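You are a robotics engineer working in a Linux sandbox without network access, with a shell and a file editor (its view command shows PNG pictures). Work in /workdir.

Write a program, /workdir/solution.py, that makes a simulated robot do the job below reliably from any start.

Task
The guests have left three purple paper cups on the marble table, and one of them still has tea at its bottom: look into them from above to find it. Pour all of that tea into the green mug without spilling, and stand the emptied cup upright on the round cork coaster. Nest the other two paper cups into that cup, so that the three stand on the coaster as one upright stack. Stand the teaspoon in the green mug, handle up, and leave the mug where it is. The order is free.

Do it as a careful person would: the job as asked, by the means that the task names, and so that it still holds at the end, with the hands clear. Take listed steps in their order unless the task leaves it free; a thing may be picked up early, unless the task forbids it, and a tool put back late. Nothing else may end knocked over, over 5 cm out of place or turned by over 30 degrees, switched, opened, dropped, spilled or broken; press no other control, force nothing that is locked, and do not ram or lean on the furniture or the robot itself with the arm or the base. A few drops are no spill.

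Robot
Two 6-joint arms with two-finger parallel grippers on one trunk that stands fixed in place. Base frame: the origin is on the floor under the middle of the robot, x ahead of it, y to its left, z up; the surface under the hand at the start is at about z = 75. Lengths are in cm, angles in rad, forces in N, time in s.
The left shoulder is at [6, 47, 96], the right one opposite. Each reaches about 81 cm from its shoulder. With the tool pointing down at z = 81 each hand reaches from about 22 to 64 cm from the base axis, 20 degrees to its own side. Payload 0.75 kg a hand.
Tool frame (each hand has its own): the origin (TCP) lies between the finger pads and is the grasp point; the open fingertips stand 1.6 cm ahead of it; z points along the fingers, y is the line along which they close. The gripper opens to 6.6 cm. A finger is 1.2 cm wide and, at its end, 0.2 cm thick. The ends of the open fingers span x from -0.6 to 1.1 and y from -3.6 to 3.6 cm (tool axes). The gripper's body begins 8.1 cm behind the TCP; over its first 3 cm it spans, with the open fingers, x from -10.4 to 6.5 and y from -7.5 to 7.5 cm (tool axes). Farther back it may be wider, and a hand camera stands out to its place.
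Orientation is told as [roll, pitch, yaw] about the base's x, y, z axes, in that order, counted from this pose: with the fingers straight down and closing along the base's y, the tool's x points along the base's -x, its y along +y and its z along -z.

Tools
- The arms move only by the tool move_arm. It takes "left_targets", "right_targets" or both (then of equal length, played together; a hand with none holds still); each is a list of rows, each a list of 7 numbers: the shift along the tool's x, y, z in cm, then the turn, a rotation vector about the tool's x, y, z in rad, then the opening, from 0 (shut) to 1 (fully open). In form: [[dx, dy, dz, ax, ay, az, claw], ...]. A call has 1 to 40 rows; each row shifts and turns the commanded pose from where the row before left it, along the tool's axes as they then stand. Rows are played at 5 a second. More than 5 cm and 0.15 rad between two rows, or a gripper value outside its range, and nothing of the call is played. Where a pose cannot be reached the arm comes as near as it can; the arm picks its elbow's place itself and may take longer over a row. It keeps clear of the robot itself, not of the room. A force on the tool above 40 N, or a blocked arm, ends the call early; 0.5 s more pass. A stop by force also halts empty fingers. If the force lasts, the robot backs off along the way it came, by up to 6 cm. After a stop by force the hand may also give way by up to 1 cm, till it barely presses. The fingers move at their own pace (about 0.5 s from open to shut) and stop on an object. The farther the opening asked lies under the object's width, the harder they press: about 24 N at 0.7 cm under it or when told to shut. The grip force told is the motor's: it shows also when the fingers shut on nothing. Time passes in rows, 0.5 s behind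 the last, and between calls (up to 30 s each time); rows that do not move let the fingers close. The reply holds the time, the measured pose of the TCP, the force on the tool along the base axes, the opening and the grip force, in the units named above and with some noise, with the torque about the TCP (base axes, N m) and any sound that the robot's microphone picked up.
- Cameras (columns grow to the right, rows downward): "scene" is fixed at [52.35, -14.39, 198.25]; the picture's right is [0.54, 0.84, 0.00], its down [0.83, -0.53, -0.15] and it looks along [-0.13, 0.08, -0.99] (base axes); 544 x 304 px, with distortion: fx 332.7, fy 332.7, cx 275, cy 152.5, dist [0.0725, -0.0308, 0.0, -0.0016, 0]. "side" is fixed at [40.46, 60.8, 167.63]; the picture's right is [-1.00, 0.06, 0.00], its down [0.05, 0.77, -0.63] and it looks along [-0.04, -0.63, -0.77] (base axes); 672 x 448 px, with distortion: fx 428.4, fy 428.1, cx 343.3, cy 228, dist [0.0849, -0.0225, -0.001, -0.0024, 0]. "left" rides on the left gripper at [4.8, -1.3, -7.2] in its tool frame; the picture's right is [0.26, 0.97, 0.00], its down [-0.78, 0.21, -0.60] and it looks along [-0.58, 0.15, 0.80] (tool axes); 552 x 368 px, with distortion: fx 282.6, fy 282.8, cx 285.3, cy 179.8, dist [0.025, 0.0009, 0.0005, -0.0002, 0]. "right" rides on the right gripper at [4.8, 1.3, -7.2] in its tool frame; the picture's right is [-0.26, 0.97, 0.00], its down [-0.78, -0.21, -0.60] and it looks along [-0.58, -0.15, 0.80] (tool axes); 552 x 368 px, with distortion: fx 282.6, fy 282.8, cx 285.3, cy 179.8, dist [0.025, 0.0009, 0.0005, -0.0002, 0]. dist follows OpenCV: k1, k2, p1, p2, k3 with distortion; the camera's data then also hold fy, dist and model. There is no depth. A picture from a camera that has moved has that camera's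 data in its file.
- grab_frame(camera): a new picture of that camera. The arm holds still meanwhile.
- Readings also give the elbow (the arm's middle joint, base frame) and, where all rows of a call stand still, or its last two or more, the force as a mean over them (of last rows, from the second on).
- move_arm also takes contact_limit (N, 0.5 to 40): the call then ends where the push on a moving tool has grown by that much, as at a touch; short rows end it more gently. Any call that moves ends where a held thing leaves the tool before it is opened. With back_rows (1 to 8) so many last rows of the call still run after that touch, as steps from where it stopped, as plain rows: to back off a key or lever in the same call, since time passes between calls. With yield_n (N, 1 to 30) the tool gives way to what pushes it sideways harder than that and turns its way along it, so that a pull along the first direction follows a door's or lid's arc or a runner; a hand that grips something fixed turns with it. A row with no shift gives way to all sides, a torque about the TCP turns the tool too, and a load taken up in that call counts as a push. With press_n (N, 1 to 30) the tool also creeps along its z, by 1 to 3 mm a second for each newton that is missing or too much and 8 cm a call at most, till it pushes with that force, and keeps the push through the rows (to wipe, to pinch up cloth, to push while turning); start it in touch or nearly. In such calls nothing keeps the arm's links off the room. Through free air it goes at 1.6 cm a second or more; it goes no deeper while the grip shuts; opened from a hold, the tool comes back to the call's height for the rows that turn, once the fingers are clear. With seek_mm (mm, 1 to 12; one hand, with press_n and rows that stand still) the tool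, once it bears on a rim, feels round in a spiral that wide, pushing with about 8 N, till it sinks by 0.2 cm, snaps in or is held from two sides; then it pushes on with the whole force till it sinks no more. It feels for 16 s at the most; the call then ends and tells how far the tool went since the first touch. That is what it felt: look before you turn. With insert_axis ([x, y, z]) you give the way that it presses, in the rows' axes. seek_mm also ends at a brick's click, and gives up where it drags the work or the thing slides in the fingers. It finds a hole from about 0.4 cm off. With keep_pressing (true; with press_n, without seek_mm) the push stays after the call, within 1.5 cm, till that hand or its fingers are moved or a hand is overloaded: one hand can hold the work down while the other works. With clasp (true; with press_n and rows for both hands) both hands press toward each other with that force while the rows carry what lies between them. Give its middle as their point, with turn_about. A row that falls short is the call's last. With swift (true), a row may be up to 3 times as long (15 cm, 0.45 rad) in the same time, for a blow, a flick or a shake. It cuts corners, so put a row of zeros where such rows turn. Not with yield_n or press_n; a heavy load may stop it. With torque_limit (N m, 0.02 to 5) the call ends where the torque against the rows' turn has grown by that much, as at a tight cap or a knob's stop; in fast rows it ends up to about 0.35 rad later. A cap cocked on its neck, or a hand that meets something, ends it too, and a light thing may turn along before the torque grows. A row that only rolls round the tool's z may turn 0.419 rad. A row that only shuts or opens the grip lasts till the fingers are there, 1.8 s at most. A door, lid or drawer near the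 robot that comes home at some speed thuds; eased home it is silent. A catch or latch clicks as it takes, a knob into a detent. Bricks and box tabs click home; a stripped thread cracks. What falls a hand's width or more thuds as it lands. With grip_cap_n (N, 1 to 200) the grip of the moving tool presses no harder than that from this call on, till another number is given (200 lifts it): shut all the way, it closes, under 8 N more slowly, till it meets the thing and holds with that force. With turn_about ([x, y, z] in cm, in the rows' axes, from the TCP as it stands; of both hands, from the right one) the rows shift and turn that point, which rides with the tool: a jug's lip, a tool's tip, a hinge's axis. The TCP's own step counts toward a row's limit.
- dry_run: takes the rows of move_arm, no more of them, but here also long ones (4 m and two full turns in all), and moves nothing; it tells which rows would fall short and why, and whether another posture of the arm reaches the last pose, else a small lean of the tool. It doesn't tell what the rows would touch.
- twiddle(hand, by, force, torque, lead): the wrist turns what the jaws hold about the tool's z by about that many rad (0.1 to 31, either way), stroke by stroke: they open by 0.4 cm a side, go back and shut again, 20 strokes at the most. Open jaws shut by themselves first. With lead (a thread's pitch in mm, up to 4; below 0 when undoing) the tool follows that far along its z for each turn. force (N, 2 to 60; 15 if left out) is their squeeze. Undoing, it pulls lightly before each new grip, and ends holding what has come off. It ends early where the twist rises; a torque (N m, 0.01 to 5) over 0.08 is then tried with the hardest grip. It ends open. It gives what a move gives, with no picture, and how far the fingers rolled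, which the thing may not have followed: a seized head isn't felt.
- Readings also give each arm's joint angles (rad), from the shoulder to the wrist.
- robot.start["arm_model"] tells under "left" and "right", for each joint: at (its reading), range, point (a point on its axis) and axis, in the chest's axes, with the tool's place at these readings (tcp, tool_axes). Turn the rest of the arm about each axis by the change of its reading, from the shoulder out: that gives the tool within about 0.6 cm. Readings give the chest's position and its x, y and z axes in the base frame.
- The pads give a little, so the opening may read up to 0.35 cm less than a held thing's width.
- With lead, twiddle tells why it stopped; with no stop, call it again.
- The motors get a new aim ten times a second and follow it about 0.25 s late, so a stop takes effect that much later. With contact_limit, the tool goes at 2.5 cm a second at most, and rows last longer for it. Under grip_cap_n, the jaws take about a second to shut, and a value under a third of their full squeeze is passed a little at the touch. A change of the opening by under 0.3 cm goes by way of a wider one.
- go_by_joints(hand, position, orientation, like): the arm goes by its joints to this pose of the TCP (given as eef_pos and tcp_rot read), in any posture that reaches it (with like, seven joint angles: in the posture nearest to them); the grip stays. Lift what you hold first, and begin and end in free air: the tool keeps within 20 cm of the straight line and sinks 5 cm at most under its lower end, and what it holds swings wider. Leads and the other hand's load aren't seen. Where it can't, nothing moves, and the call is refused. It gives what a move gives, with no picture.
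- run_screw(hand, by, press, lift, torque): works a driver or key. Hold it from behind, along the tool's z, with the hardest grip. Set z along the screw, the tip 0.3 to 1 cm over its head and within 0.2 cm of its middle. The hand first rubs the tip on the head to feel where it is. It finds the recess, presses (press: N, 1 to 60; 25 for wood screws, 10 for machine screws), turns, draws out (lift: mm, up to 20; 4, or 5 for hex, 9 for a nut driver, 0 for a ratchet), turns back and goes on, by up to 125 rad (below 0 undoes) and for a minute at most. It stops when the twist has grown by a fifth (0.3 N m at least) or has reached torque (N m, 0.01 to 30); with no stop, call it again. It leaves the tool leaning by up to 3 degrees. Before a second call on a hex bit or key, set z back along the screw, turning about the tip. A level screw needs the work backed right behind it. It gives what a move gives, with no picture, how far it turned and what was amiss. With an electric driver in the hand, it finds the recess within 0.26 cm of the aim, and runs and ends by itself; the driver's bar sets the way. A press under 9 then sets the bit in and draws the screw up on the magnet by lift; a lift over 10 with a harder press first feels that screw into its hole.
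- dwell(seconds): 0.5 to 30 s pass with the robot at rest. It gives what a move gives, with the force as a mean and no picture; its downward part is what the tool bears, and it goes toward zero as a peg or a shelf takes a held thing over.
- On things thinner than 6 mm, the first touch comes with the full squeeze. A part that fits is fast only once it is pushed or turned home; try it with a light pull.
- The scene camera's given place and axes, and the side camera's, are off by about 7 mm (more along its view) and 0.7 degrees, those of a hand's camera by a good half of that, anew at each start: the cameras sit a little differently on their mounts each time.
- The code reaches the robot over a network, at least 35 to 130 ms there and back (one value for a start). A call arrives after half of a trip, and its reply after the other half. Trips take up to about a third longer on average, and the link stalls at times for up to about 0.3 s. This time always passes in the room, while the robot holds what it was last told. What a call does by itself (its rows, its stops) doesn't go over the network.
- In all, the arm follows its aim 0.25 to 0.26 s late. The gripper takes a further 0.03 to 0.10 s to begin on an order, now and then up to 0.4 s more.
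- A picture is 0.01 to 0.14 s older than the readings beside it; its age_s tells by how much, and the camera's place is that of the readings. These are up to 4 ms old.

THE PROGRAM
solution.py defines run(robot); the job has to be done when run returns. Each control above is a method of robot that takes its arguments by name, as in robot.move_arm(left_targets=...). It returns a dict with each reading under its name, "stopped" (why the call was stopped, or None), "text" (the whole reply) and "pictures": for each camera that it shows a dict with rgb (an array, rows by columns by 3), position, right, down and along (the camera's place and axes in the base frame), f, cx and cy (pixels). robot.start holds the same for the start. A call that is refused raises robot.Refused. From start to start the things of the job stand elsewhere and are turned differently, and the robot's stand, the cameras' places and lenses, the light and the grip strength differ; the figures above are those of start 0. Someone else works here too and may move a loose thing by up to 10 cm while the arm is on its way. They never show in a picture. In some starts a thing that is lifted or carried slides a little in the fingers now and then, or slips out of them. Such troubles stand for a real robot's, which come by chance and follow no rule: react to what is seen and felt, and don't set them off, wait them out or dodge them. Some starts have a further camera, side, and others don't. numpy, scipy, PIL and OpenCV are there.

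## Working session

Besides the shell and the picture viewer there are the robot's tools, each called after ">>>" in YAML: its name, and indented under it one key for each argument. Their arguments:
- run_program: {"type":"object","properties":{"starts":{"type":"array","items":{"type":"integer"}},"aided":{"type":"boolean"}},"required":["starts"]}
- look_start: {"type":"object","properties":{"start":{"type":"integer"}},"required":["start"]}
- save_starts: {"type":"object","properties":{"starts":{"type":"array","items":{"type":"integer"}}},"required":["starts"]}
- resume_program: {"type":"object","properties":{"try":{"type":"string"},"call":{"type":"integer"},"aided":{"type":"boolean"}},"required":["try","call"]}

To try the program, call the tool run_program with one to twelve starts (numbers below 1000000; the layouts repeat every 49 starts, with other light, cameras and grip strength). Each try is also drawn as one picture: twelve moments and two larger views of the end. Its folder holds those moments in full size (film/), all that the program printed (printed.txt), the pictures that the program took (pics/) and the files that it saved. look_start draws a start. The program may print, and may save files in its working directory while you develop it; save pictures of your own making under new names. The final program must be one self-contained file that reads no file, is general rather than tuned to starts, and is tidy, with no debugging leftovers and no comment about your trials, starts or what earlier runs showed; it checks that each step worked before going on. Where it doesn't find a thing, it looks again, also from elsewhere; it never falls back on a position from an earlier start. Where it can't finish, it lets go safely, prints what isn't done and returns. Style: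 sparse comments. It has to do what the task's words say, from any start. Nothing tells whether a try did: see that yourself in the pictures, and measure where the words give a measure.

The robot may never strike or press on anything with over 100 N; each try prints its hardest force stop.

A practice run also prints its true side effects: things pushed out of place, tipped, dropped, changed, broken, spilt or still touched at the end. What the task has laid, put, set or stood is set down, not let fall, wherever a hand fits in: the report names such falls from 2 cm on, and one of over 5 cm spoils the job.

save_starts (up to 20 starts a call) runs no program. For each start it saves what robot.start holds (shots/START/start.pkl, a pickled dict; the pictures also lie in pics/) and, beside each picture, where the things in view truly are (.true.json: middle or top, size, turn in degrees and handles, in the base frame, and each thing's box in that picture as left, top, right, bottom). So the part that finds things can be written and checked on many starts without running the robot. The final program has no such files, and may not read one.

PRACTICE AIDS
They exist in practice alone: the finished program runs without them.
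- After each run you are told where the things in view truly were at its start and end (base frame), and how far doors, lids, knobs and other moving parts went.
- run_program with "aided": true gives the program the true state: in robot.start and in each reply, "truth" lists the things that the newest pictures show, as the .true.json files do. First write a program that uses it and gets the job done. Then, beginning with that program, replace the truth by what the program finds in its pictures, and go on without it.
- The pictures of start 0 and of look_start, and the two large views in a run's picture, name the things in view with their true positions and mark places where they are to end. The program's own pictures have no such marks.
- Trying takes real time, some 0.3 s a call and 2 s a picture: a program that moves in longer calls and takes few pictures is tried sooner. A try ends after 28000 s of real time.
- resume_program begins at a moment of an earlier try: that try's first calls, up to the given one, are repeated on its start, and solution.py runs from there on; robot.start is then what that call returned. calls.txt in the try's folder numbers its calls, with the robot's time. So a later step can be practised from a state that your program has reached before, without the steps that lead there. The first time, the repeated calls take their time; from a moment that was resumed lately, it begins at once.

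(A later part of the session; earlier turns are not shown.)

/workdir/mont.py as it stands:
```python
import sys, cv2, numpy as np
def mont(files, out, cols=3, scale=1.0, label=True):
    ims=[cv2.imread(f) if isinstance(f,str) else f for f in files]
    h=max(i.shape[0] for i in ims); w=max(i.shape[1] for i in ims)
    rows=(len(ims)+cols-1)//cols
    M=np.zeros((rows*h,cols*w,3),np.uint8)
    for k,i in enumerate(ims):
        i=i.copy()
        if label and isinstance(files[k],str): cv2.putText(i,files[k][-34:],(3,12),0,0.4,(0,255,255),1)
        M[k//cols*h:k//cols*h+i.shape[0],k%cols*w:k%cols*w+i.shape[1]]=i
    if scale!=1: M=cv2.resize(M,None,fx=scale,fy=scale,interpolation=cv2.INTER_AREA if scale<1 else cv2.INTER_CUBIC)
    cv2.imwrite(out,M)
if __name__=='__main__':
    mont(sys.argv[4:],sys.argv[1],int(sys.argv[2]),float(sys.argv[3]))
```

View /workdir/v/a.png

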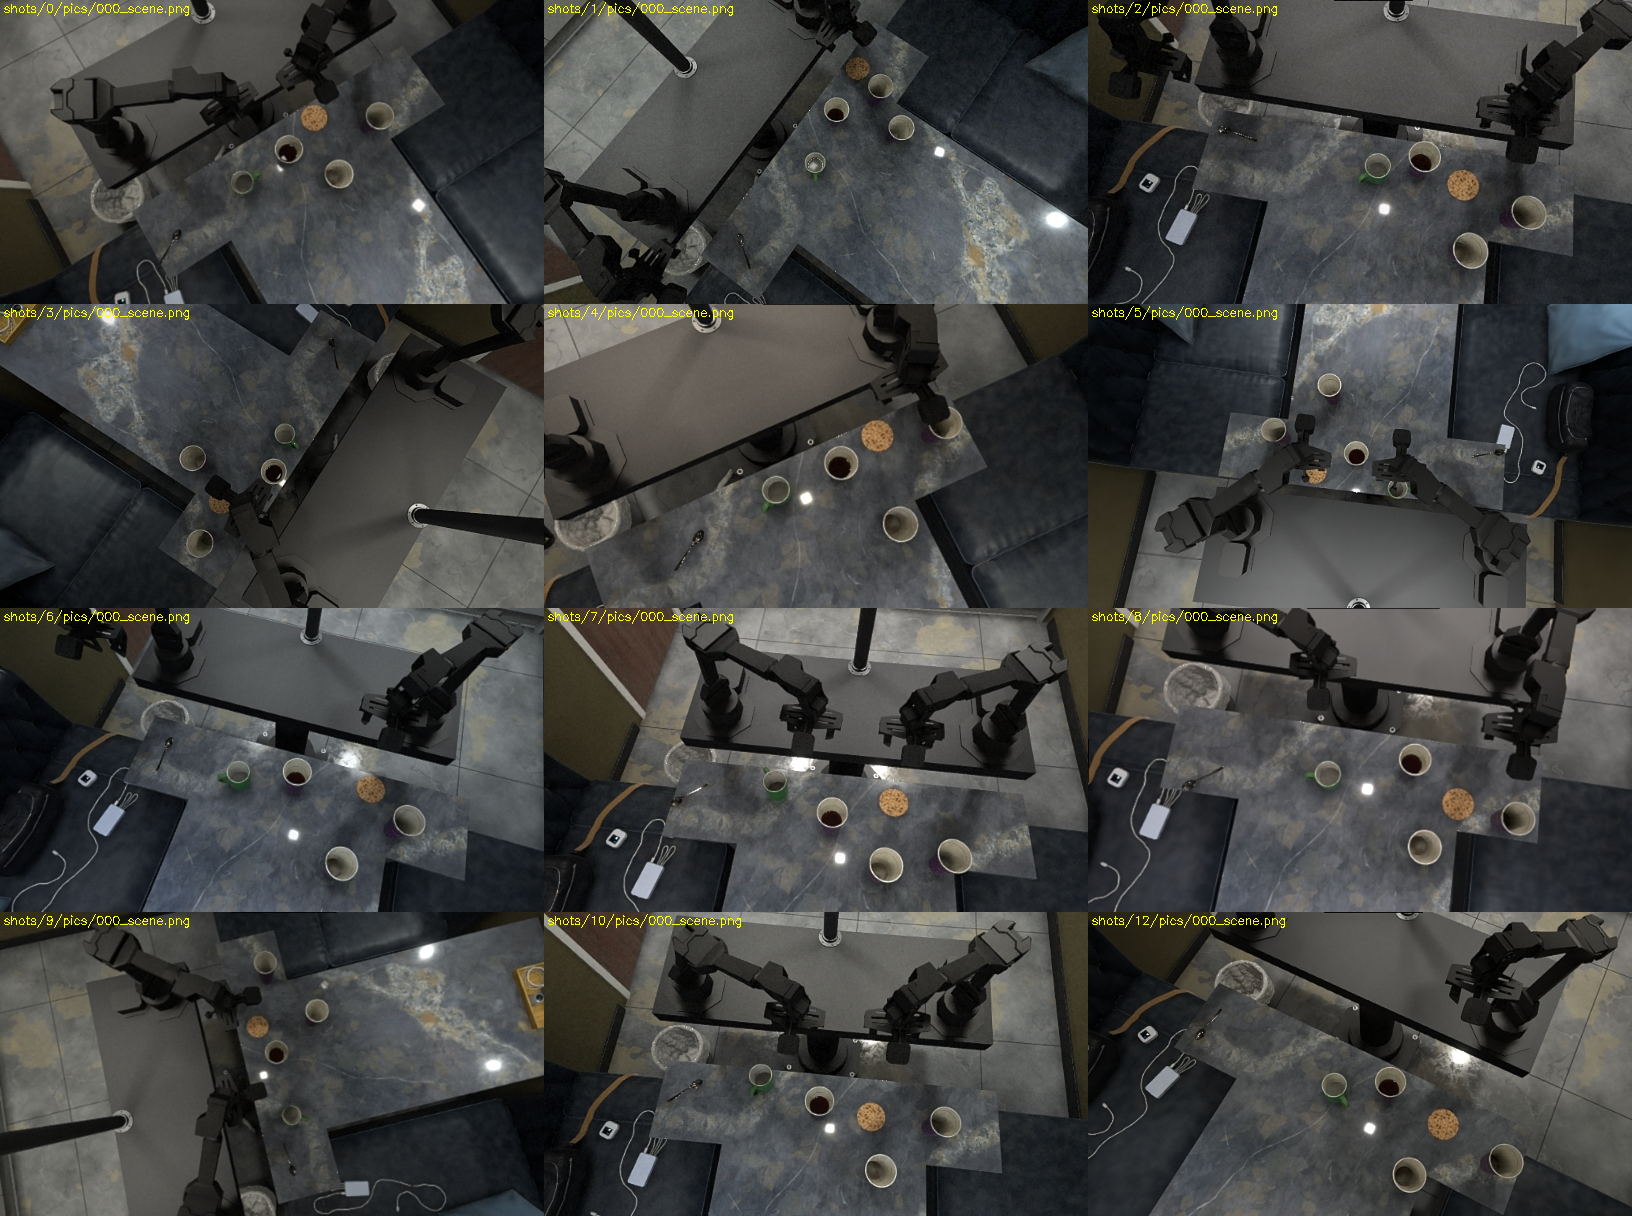

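View /workdir/v/b.png

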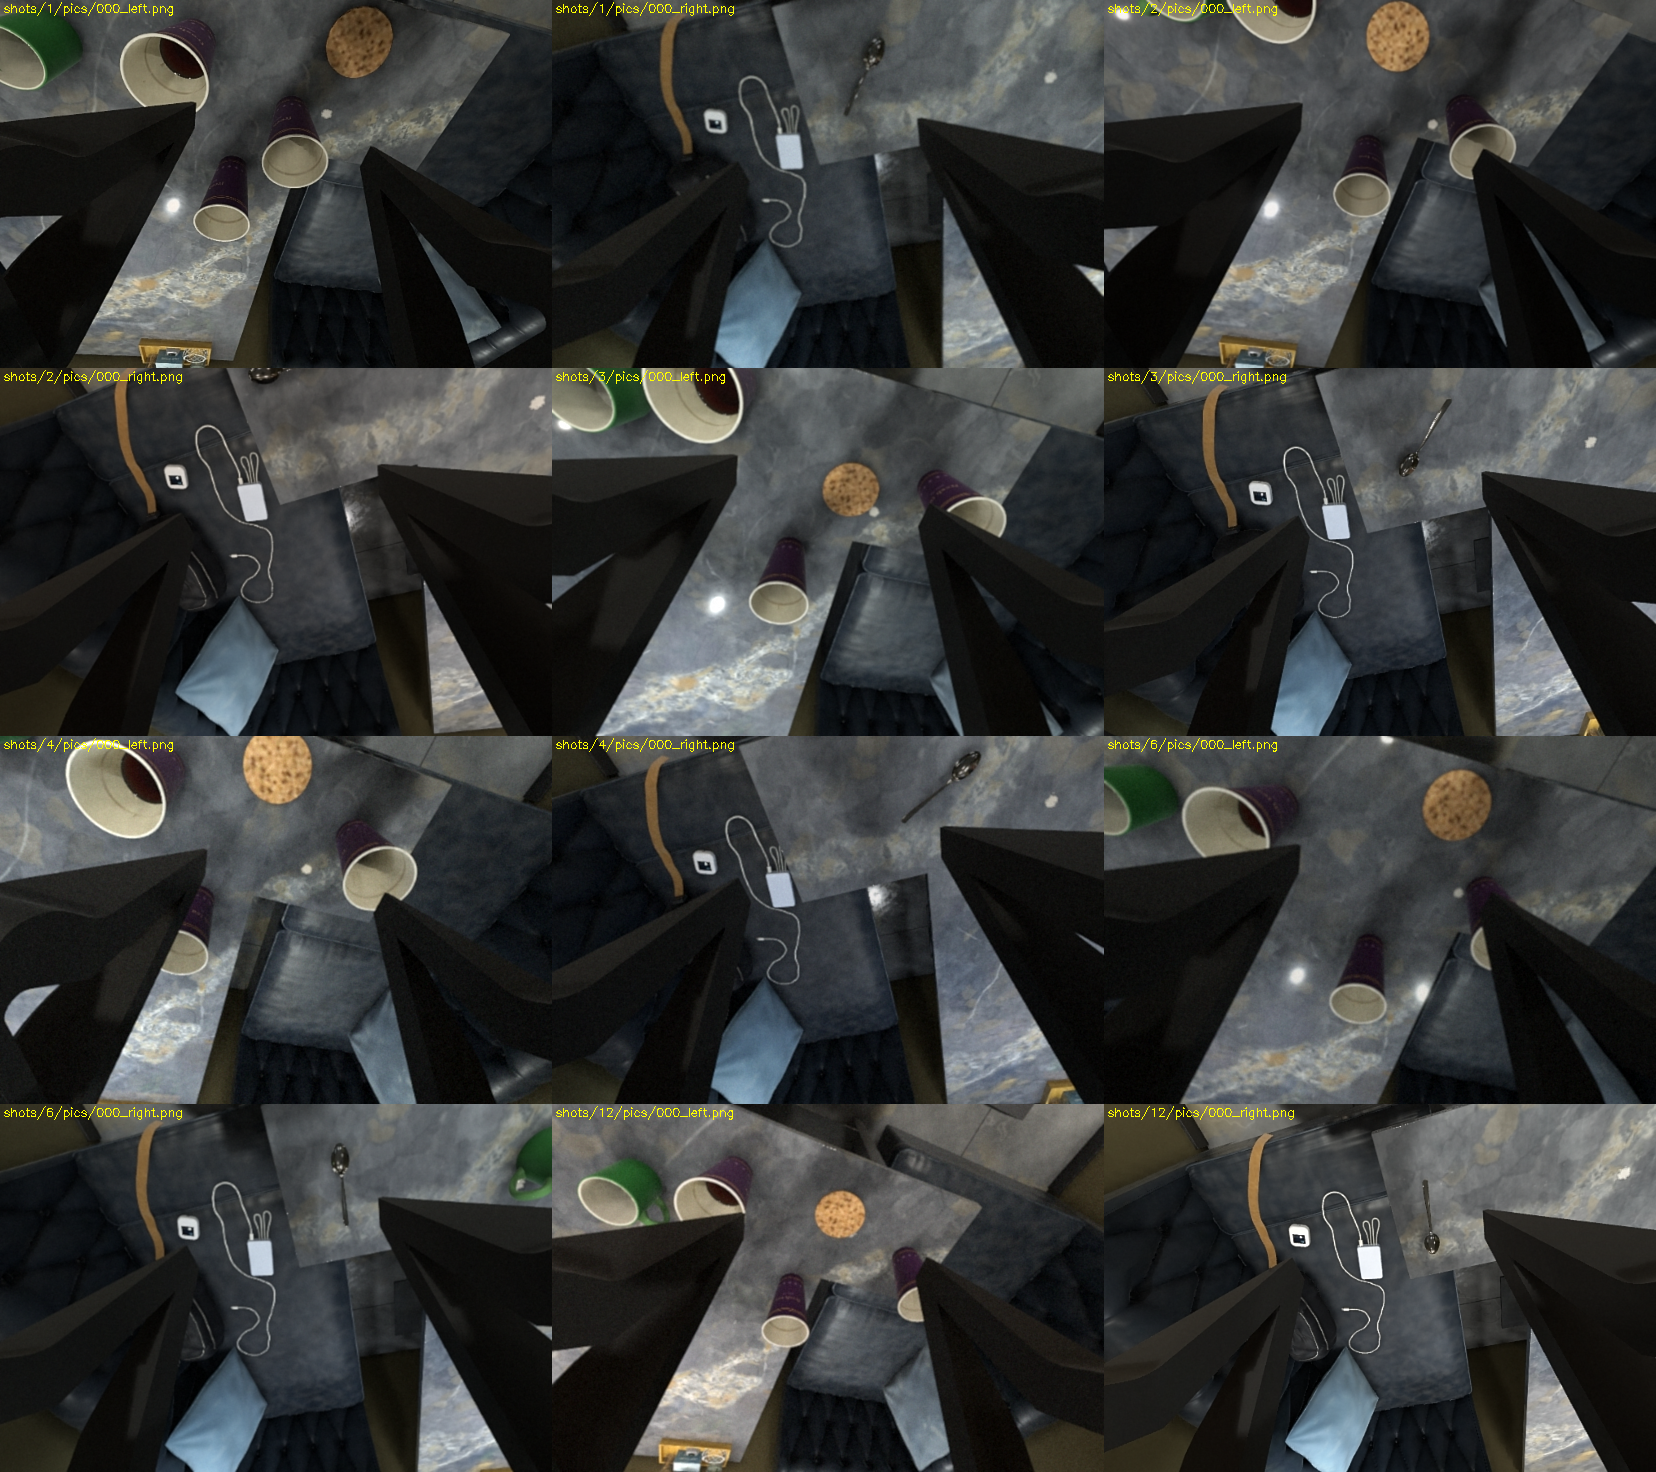

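View /workdir/v/c.png

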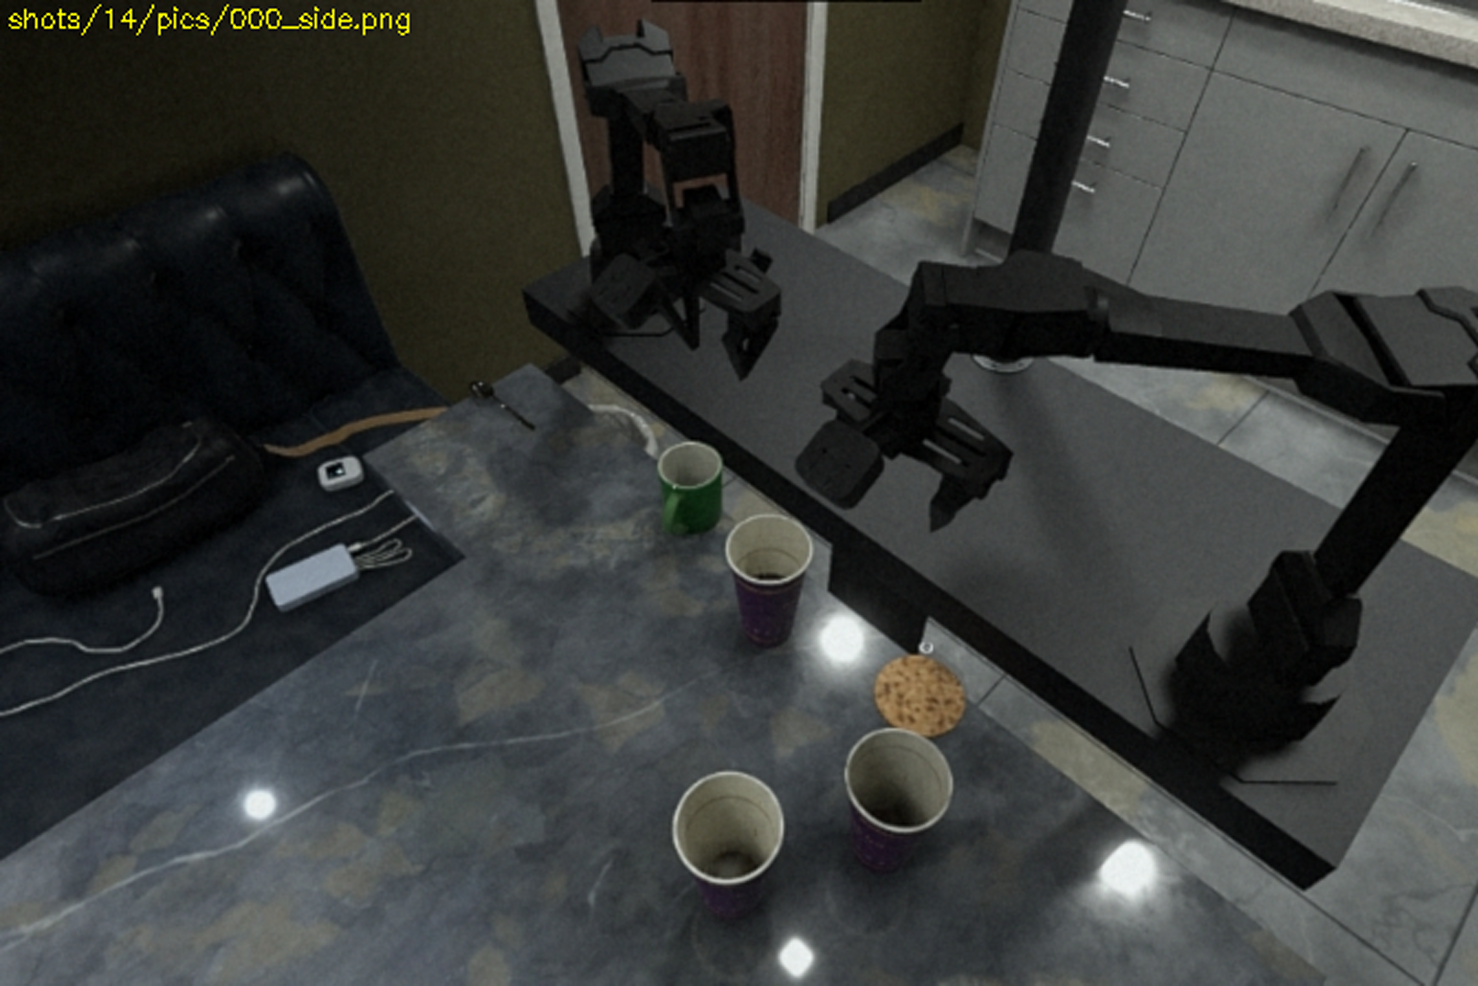

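```bash
cd /workdir; mkdir -p dev; cat > dev/base0.py <<'E'
import numpy as np, pickle, time
from scipy.spatial.transform import Rotation as Rot
R0=np.diag([-1.,1,-1])
def rv(v): return Rot.from_rotvec(v).as_matrix()
def lg(R): return Rot.from_matrix(R).as_rotvec()
def rz(a): return rv([0,0,a])
def ry(a): return rv([0,a,0])
def rx(a): return rv([a,0,0])
def pose(r,h): return np.array(r[h+'_eef_pos'],float), Rot.from_euler('xyz',r[h+'_tcp_rot']).as_matrix()@R0
LOG=[]
class Arm:
    def __init__(s,robot,h):
        s.robot=robot; s.h=h; s.p,s.R=pose(robot.start,h); s.g=1.0; s.r=robot.start
    def go(s,poses,g=None,v=3.0,w=0.12,hold=0,**kw):
        rows=[]
        if g is not None: s.g=g
        for p,R in poses:
            p=np.array(p,float)
            d=p-s.p; a=lg(s.R.T@R)
            n=max(1,int(np.ceil(max(np.linalg.norm(d)/v,np.linalg.norm(a)/w))))
            for i in range(n):
                rows.append([*(s.R.T@d/n),*(a/n),s.g]); s.R=s.R@rv(a/n)
            s.p=p
        rows+=[[0,0,0,0,0,0,s.g]]*hold
        for i in range(0,len(rows),40):
            t=time.time()
            r=s.robot.move_arm(**{s.h+'_targets':[[float(x) for x in q] for q in rows[i:i+40]]},**kw)
            p,R=pose(r,s.h)
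            print(s.h,'t',r['time'],'cmd',s.p.round(2),'err',(p-s.p).round(2),np.degrees(lg(R@s.R.T)).round(1),'F',r[s.h+'_ft_force'],'open',r[s.h+'_opening'],r[s.h+'_gripper_force'],'q',r[s.h+'_joint angles'],r['stopped'],list(r.get('pictures',{})),'%.1fs'%(time.time()-t))
            s.r=r; LOG.append(dict(kind='move',h=s.h,cmd=(s.p.copy(),s.R.copy()),r=r))
        return r
    def look(s,cam=None):
        t=time.time()
        r=s.robot.grab_frame(camera=cam or s.h); LOG.append(dict(kind='look',h=s.h,r=r,last=s.r))
        print('look',cam or s.h,len(LOG)-1,'%.1fs'%(time.time()-t))
        return r
def dump(): pickle.dump(LOG,open('log.pkl','wb'))
E
cat dev/base0.py > solution.py; cat >> solution.py <<'E'
def run(robot):
    try:
        L=Arm(robot,'left'); Rr=Arm(robot,'right')
        print(robot.start['truth'])
        r=Rr.go([([30,-45,110],R0)])
        print(r['text']); print([k for k in r])
        r=L.go([(L.p,L.R)]); L.go([(L.p,L.R)]); L.go([(L.p,L.R)])
        r=L.look(); print(r['text']); print([k for k in r])
        for p,R in [([30,10,115],R0),([35,12,105],R0),([36,25,105],rz(-1.0)@R0),([45,28,112],rz(-1.7)@R0),([36,0,108],rz(0.8)@R0),
                    ([48,14,112],ry(0.5)@R0),([38,4,98],rz(-1.0)@R0),([50,12,98],rz(-0.7)@R0),([42,32,98],rz(-0.4)@R0),([30,28,102],rz(-0.8)@ry(-0.3)@R0),
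                    ([45,22,105],rx(-0.7)@R0),([50,30,105],rz(-2.2)@ry(-1.0)@rz(np.pi*0.8)@R0)]:
            L.go([(p,R)],hold=2); L.look()
        L.look('scene')
        print(robot.dry_run(left_targets=[[0,0,-5,0,0,0,1],[0,0,60,0,0,0,1]])['text'])
    finally: dump()
E
```

```text
(no output)
```

>>> run_program:
  starts: [0]
  aided: true

```text
start 0: the program ran to its end; ended at 36 s after 31 calls; force stops 0; side effects: cup far tipped; cup near tipped; spilled 156 ml or g; something was spilt; picture: runs/002_start0/film.png
truly, at the start (base frame, cm): used paper cup middle [39.8, -1.3, 82.7], turned -71.0 degrees; mug middle [40.4, -18.5, 79.7], turned 87.0 degrees; coaster top [33.0, 15.1, 75.6], turned -134.0 degrees; used paper cup middle [55.4, 8.2, 82.7], turned 87.0 degrees; used paper cup middle [46.4, 30.4, 82.7], turned 56.0 degrees; cup far top [55.4, 8.2, 75.9], turned 87.0 degrees; teaspoon middle [45.4, -54.3, 75.7], turned 117.0 degrees; mug green top [40.3, -20.3, 75.7], turned 87.0 degrees; coaster middle [33.0, 15.1, 75.3], turned -134.0 degrees
truly, at the end (base frame, cm): used paper cup middle [46.9, 2.5, 78.7], turned -63.0 degrees; mug middle [40.4, -18.5, 79.7], turned 87.0 degrees; coaster top [33.0, 15.1, 75.6], turned -134.0 degrees; used paper cup middle [68.5, 14.8, 78.8], turned 120.0 degrees; cup near top [40.9, -0.7, 78.0], turned -63.0 degrees; used paper cup middle [46.4, 30.4, 82.7], turned 56.0 degrees; cup far top [62.7, 11.3, 78.0], turned 120.0 degrees; teaspoon middle [45.4, -54.3, 75.7], turned 117.0 degrees; mug green top [40.3, -20.3, 75.7], turned 87.0 degrees; coaster middle [33.0, 15.1, 75.3], turned -134.0 degrees
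'text', 'taken', 'truth', 'pictures']
left t 7.2 cmd [ 30.  10. 115.] err [-0.23  0.17  0.44] [-0.5 -0.3 -0. ] F [-13.0, 18.4, -17.0] open 6.6 0.1 q [0.997, 0.398, 0.0, 0.684, 0.002, 2.049, 0.997] None [] 0.8s
look left 6 0.6s
left t 9.2 cmd [ 35.  12. 105.] err [ 0.1  -0.3  -0.84] [ 0.7  0.7 -0. ] F [11.8, -15.7, 6.9] open 6.6 0.1 q [0.881, 0.361, 0.0, 1.138, 0.002, 1.662, 0.88] None [] 1.1s
look left 8 0.6s
left t 12.2 cmd [ 36.  25. 105.] err [ 0.24 -0.12 -0.5 ] [ 0.2  1.1 -0.2] F [10.0, -8.8, 3.9] open 6.6 0.0 q [0.627, 0.063, 0.0, 1.545, 0.007, 1.552, -0.377] None [] 1.7s
look left 10 0.8s
left t 14.6 cmd [ 45.  28. 112.] err [-0.16  0.26  0.05] [-0.6 -0.1  0.4] F [-17.6, 7.2, -12.9] open 6.6 0.1 q [0.447, 0.295, 0.0, 0.97, 0.009, 1.871, -1.246] None [] 1.3s
look left 12 0.7s
left t 18.6 cmd [ 36.   0. 108.] err [2.59 8.18 1.42] [ -0.4  -0.2 -41. ] F [-3.5, 4.0, 0.4] open 6.6 0.0 q [0.871, 0.777, 0.0, 0.225, 0.005, 2.135, 0.958] None [] 2.3s
look left 14 0.9s
left t 19.6 cmd [ 48.  14. 112.] err [-9.49 -5.83 -2.61] [  0.7 -28.4   4.5] F [-3.9, 3.4, 0.0] open 6.6 0.0 q [0.871, 0.778, 0.0, 0.22, 0.009, 2.138, 0.955] None [] 0.7s
look left 16 0.6s
left t 22.8 cmd [38.  4. 98.] err [-0.67 -6.1  -5.39] [  0.5 -28.6   4.8] F [1.3, -3.8, 5.6] open 6.6 0.1 q [1.157, 0.737, 0.0, 0.972, -0.487, 1.285, 0.347] None [] 2.1s
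look left 18 1.1s
left t 25.0 cmd [50. 12. 98.] err [-3.15 -5.23 -2.47] [  2.8 -27.1   3.7] F [4.7, -7.9, -4.1] open 6.6 0.0 q [0.916, 0.628, 0.0, 1.059, -0.435, 1.236, 0.382] None [] 4.8s
look left 20 5.6s
left t 27.9 cmd [42. 32. 98.] err [-3.44 -5.78 -4.41] [  1.3 -27.6   4.4] F [8.9, -10.6, -0.8] open 6.6 0.0 q [0.745, -0.009, 0.0, 2.096, -0.506, 0.784, 0.737] None [] 8.0s
look left 22 4.1s
left t 30.1 cmd [ 30.  28. 102.] err [ -3.37  -6.7  -10.29] [  1.2 -28.5   4.8] F [6.4, -9.7, -2.1] open 6.6 0.1 q [1.246, -0.147, 0.0, 2.449, -1.066, 0.705, 1.274] None [] 4.9s
look left 24 6.8s
left t 33.1 cmd [ 45.  22. 105.] err [-6.74 -5.59 -3.48] [  0.8 -28.5   4.7] F [-10.7, 5.0, -2.6] open 6.6 0.0 q [0.651, -0.115, 0.0, 2.086, 0.614, 0.429, 0.082] None [] 6.0s
look left 26 3.8s
left t 35.8 cmd [ 50.  30. 105.] err [-7.91 -5.37 -1.05] [  0.7 -28.5   4.2] F [-14.2, 2.5, -4.1] open 6.6 0.0 q [0.216, 0.147, 0.0, 1.649, 0.803, 1.386, 0.223] None [] 3.9s
look left 28 4.8s
look scene 29 1.5s
left hand would fall short: row 2 (row 2: joint 2 at its end (1 is at the shoulder); short by 4.5 cm and 0.0 rad; no clear posture reaches the last pose from here)
```

```bash
cd /workdir; ls runs/002_start0 runs/002_start0/pics | head -60; head -c 6500 runs/002_start0/printed.txt | tail -c 5200; cat runs/002_start0/calls.txt | cut -c1-150 | head -20; python3 -c "
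import pickle
L=pickle.load(open('runs/002_start0/log.pkl','rb'))
print(L[13]['r']['text']); print(L[15]['r']['text'][:400]);print(L[19]['r']['text'])"
```

```text
runs/002_start0:
calls.txt
film
film.png
log.pkl
pics
printed.txt
solution.py

runs/002_start0/pics:
000_left.json
000_left.png
000_right.json
000_right.png
000_scene.json
000_scene.png
000_side.json
000_side.png
006_left.json
006_left.png
008_left.json
008_left.png
010_left.json
010_left.png
013_left.json
013_left.png
015_left.json
015_left.png
018_left.json
018_left.png
020_left.json
020_left.png
022_left.json
022_left.png
025_left.json
025_left.png
027_left.json
027_left.png
030_left.json
030_left.png
032_left.json
032_left.png
035_left.json
035_left.png
036_scene.json
036_scene.png
'name': 'coaster', 'top': [33.0, 15.1, 75.6], 'size': [8.0, 8.0], 'yaw': -134.0}, {'name': 'used paper cup', 'centre': [55.4, 8.2, 82.7], 'size': [9.3, 9.3, 15.5], 'yaw': 87.0, 'tilt': 0, 'foot_top_z': [75.0, 90.5]}, {'name': 'used paper cup', 'centre': [46.4, 30.4, 82.7], 'size': [9.3, 9.3, 15.5], 'yaw': 56.0, 'tilt': 0, 'foot_top_z': [75.0, 90.5]}, {'name': 'cup far', 'top': [55.4, 8.2, 75.9], 'size': [4.1, 4.1], 'yaw': 87.0}, {'name': 'teaspoon', 'centre': [45.4, -54.3, 75.7], 'size': [14.0, 2.9, 1.4], 'yaw': 117.0, 'tilt': 0, 'foot_top_z': [75.0, 76.4], 'handles': [[46.3, -56.0, 75.7]]}, {'name': 'mug green', 'top': [40.3, -20.3, 75.7], 'size': [5.1, 5.1], 'yaw': 87.0}, {'name': 'coaster', 'centre': [33.0, 15.1, 75.3], 'size': [10.0, 10.0, 0.6], 'yaw': -134.0, 'tilt': 0, 'foot_top_z': [75.0, 75.6]}]
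right t 3.0 cmd [ 30. -45. 110.] err [ 0.45  0.16 -0.31] [0.6 0.5 0.1] F [10.4, 0.2, 2.8] open 6.6 0.0 q [0.079, -0.363, 0.0, 1.817, 0.01, 1.696, 0.077] None [] 2.0s
time: 3.0
left_eef_pos: [27.51, 9.15, 111.85]
left_tcp_rot: [0.012, 0.009, -0.002]
left_ft_force: [-2.4, 3.3, -2.9]
left_torque: [-0.24, -0.08, 0.01]
left_opening: 6.6
left_gripper_force: 0.1
left_joint angles: [1.052, 0.33, 0.0, 0.925, 0.003, 1.902, 1.051]
left_elbow: [13.61, 33.71, 122.49]
right_eef_pos: [30.45, -44.84, 109.69]
right_tcp_rot: [0.01, 0.009, 0.002]
right_ft_force: [10.4, 0.2, 2.8]
right_torque: [-0.01, -0.34, -0.05]
right_opening: 6.6
right_gripper_force: 0.0
right_joint angles: [0.079, -0.363, 0.0, 1.817, 0.01, 1.696, 0.077]
right_elbow: [0.9, -47.39, 126.21]
right joints allow a turn about the tool's z of: [2.967, -3.142]
chest position: [0.01, 0.0, 95.99]
chest axes: [[1.0, 0.0, 0.0], [0.0, 1.0, 0.0], [0.0, 0.0, 1.0]]
['stopped', 'text', 'time', 'left_eef_pos', 'left_tcp_rot', 'left_ft_force', 'left_torque', 'left_opening', 'left_gripper_force', 'left_joint angles', 'left_elbow', 'right_eef_pos', 'right_tcp_rot', 'right_ft_force', 'right_torque', 'right_opening', 'right_gripper_force', 'right_joint angles', 'right_elbow', "right joints allow a turn about the tool's z of", 'chest position', 'chest axes', 'truth', 'pictures']
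left t 3.8 cmd [ 27.53   9.13 111.83] err [-0.02  0.03  0.02] [ 0.1 -0.  -0. ] F [-1.6, 3.7, -3.5] open 6.6 0.0 q [1.052, 0.33, 0.0, 0.923, 0.003, 1.904, 1.051] None [] 0.5s
left t 4.7 cmd [ 27.53   9.13 111.83] err [-0.02  0.03  0.02] [ 0.1 -0.  -0. ] F [-1.4, 2.6, -2.8] open 6.6 0.0 q [1.052, 0.33, 0.0, 0.923, 0.003, 1.904, 1.051] None [] 0.5s
left t 5.6 cmd [ 27.53   9.13 111.83] err [-0.02  0.03  0.03] [ 0.1 -0.  -0. ] F [-1.3, 2.1, -2.8] open 6.6 0.1 q [1.052, 0.33, 0.0, 0.923, 0.003, 1.904, 1.051] None [] 0.5s
look left 4 0.9s
taken
['stopped', 'text', 'taken', 'truth', 'pictures']
left t 7.2 cmd [ 30.  10. 115.] err [-0.23  0.17  0.44] [-0.5 -0.3 -0. ] F [-13.0, 18.4, -17.0] open 6.6 0.1 q [0.997, 0.398, 0.0, 0.684, 0.002, 2.049, 0.997] None [] 0.8s
look left 6 0.6s
left t 9.2 cmd [ 35.  12. 105.] err [ 0.1  -0.3  -0.84] [ 0.7  0.7 -0. ] F [11.8, -15.7, 6.9] open 6.6 0.1 q [0.881, 0.361, 0.0, 1.138, 0.002, 1.662, 0.88] None [] 1.1s
look left 8 0.6s
left t 12.2 cmd [ 36.  25. 105.] err [ 0.24 -0.12 -0.5 ] [ 0.2  1.1 -0.2] F [10.0, -8.8, 3.9] open 6.6 0.0 q [0.627, 0.063, 0.0, 1.545, 0.007, 1.552, -0.377] None [] 1.7s
look left 10 0.8s
left t 14.6 cmd [ 45.  28. 112.] err [-0.16  0.26  0.05] [-0.6 -0.1  0.4] F [-17.6, 7.2, -12.9] open 6.6 0.1 q [0.447, 0.295, 0.0, 0.97, 0.009, 1.871, -1.246] None [] 1.3s
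look left 12 0.7s
left t 18.6 cmd [ 36.   0. 108.] err [2.59 8.18 1.42] [ -0.4  -0.2 -41. ] F [-3.5, 4.0, 0.4] open 6.6 0.0 q [0.871, 0.777, 0.0, 0.225, 0.005, 2.135, 0.958] None [] 2.3s
look left 14 0.9s
left t 19.6 cmd [ 48.  14. 112.] err [-9.49 -5.83 -2.61] [  0.7 -28.4   4.5] F [-3.9, 3.4, 0.0] open 6.6 0.0 q [0.871, 0.778, 0.0, 0.22, 0.009, 2.138, 0.955] None [] 0.7s
look left 16 0.6s
left t 22.8 cmd [38.  4. 98.] err [-0.67 -6.1  -5.39] [  0.5 -28.6   4.8] F [1.3, -3.8, 5.6] open 6.6 0.1 q [1.157, 0.737, 0.0, 0.972, -0.487, 1.285, 0.347] None [] 2.1s
look left 18 1.1s
left t 25.0 cmd [50. 12. 98.] err [-3.15 -5.23 -2.47] [  2.8 -27.1   3.7] F [4.7, -7.9, -4.1] open 6.6 0.0 q [0.916, 0.628, 0.0, 1.059, -0.435, 1.236, 0.382] None [] 4.8s
look left 20 5.6s
left t 27.9 cmd [42. 32. 98.] err [-3.44 -5.78 -4.41] [  1.3 -27.6   4.4] F [8.9, -10.6, -0.8] open 6.6 0.0 q [0.745, -0.009, 0.0, 2.096, -0.506, 0.784, 0.737] None [] 8.0s
look left 22 4.1s
left t 30.1 cmd [ 30.  28. 102.] err [ -3.37  -6.7  -10.29] [  1.2 -28.5   4.8] F [6.4, -9.7, -2.1] open 6.6 0.1 q [1.246, -0.147, 0.0, 2.449, -1.066, 0.705, 1.274] None [] 4.9s
look left 24 6.8s
left t 33.1 cmd [ 45.  22. 105.] err [-6.74 -5.59 -3.48] [  0.8 -28.5   4.7] F [-10.7, 5.0, -2.6] open 6.6 0.0 q [0.651, -0.115, 0.0, 2.086, 0.614, 0.429, 0.082] None [] 6.0s
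look left 26 3.8s
left t 35.8 cmd [ 50.  30. 105.] err [-7.91 -5.37 -1.05] [  0.7 -28.5   4.2] F [-14.2, 2.5, -4.1] open 6.6 0.0 q [0.216, 0.147, 0.0, 1.649, 0.803, 1.386, 0.223] None [] 3.9s
look left 28 4.8s
look scene 29 1.5s
left hand would fall short: row 2 (row 2: joint 2 at its end (1 is at the shoulder); short by 4.5 cm and 0.0 rad; no clear posture reaches the last pose from here)
1 3.0 s move_arm
2 3.8 s move_arm
3 4.7 s move_arm
4 5.6 s move_arm
5 5.7 s grab_frame
6 7.2 s move_arm
7 7.4 s grab_frame
8 9.2 s move_arm
9 9.4 s grab_frame
10 12.2 s move_arm
11 12.3 s grab_frame
12 14.6 s move_arm
13 14.7 s grab_frame
14 18.6 s move_arm
15 18.7 s grab_frame
16 19.6 s move_arm
17 19.7 s grab_frame
18 22.8 s move_arm
19 23.0 s grab_frame
20 25.0 s move_arm
time: 18.6
left_eef_pos: [38.59, 8.18, 109.42]
left_tcp_rot: [-0.007, 0.0, 0.085]
left_ft_force: [-3.5, 4.0, 0.4]
left_torque: [-0.31, -0.09, -0.09]
left_opening: 6.6
left_gripper_force: 0.0
left_joint angles: [0.871, 0.777, 0.0, 0.225, 0.005, 2.135, 0.958]
left_elbow: [22.31, 27.71, 113.2]
left hand out of reach, approached as far as the arm can: row 16 (row 16: the arm is stretched; short by 1.4 cm and 0.122 rad)
right_eef_pos: [30.31, -45.01, 109.73]
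right_tcp_rot: [0.01, 0.01, 0.0]
right_ft_force: [5.1, 0.7, 1.2]
right_torque: [-0.01, -0.14, -0.03]
right_opening: 6.6
right_gripper_force: 0.1
right_joint angles: [0.073, -0.367, 0.0, 1.819, 0.012, 1.7, 0.073]
right_elbow: [0.8, -47.41, 126.08]
left joints allow a turn about the tool's z of: [4.014, -2.094]
chest position: [0.01, 0.0, 95.99]
chest axes: [[1.0, 0.0, 0.0], [0.0, 1.0, 0.0], [0.0, 0.0, 1.0]]
time: 19.6
left_eef_pos: [38.51, 8.17, 109.39]
left_tcp_rot: [-0.007, 0.004, 0.079]
left_ft_force: [-3.9, 3.4, 0.0]
left_torque: [-0.19, -0.29, 0.06]
left_opening: 6.6
left_gripper_force: 0.0
left_joint angles: [0.871, 0.778, 0.0, 0.22, 0.009, 2.138, 0.955]
left_elbow: [22.3, 27.6, 113.21]
left hand out of reach, approached as far as the arm can: row 1 (row 1: the arm is stretched; short by 2.3 cm
time: 25.0
left_eef_pos: [46.85, 6.77, 95.53]
left_tcp_rot: [0.344, -0.335, -0.693]
left_ft_force: [4.7, -7.9, -4.1]
left_mean force: [2.76, -4.08, -5.37]
left_torque: [0.34, 0.06, 0.11]
left_opening: 6.6
left_gripper_force: 0.0
left_joint angles: [0.916, 0.628, 0.0, 1.059, -0.435, 1.236, 0.382]
left_elbow: [19.71, 29.21, 116.8]
right_eef_pos: [30.27, -45.02, 109.75]
right_tcp_rot: [0.01, 0.01, 0.0]
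right_ft_force: [5.4, 1.6, 1.3]
right_mean force: [5.56, 1.42, 1.37]
right_torque: [-0.06, -0.05, -0.03]
right_opening: 6.6
right_gripper_force: 0.1
right_joint angles: [0.073, -0.368, 0.0, 1.82, 0.012, 1.7, 0.073]
right_elbow: [0.8, -47.41, 126.08]
left joints allow a turn about the tool's z of: [3.316, -2.618]
chest position: [0.01, 0.0, 95.99]
chest axes: [[1.0, 0.0, 0.0], [0.0, 1.0, 0.0], [0.0, 0.0, 1.0]]
```

View /workdir/runs/002_start0/film.png

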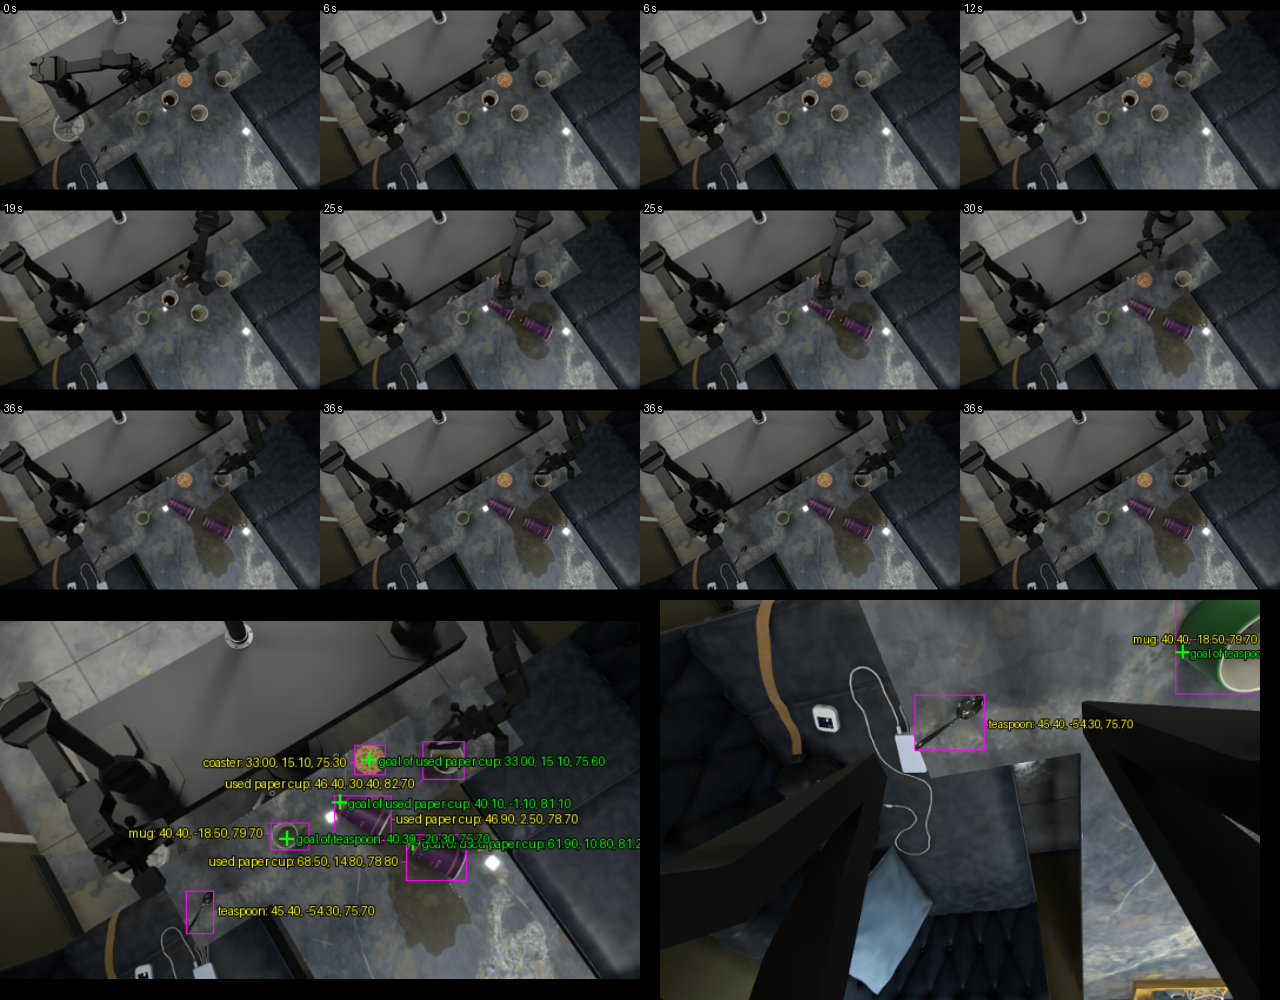

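```bash
cd /workdir; python3 mont.py v/a.png 2 1.6 runs/002_start0/pics/{010,013,015,018,030,032}_left.png
```

```text
(no output)
```

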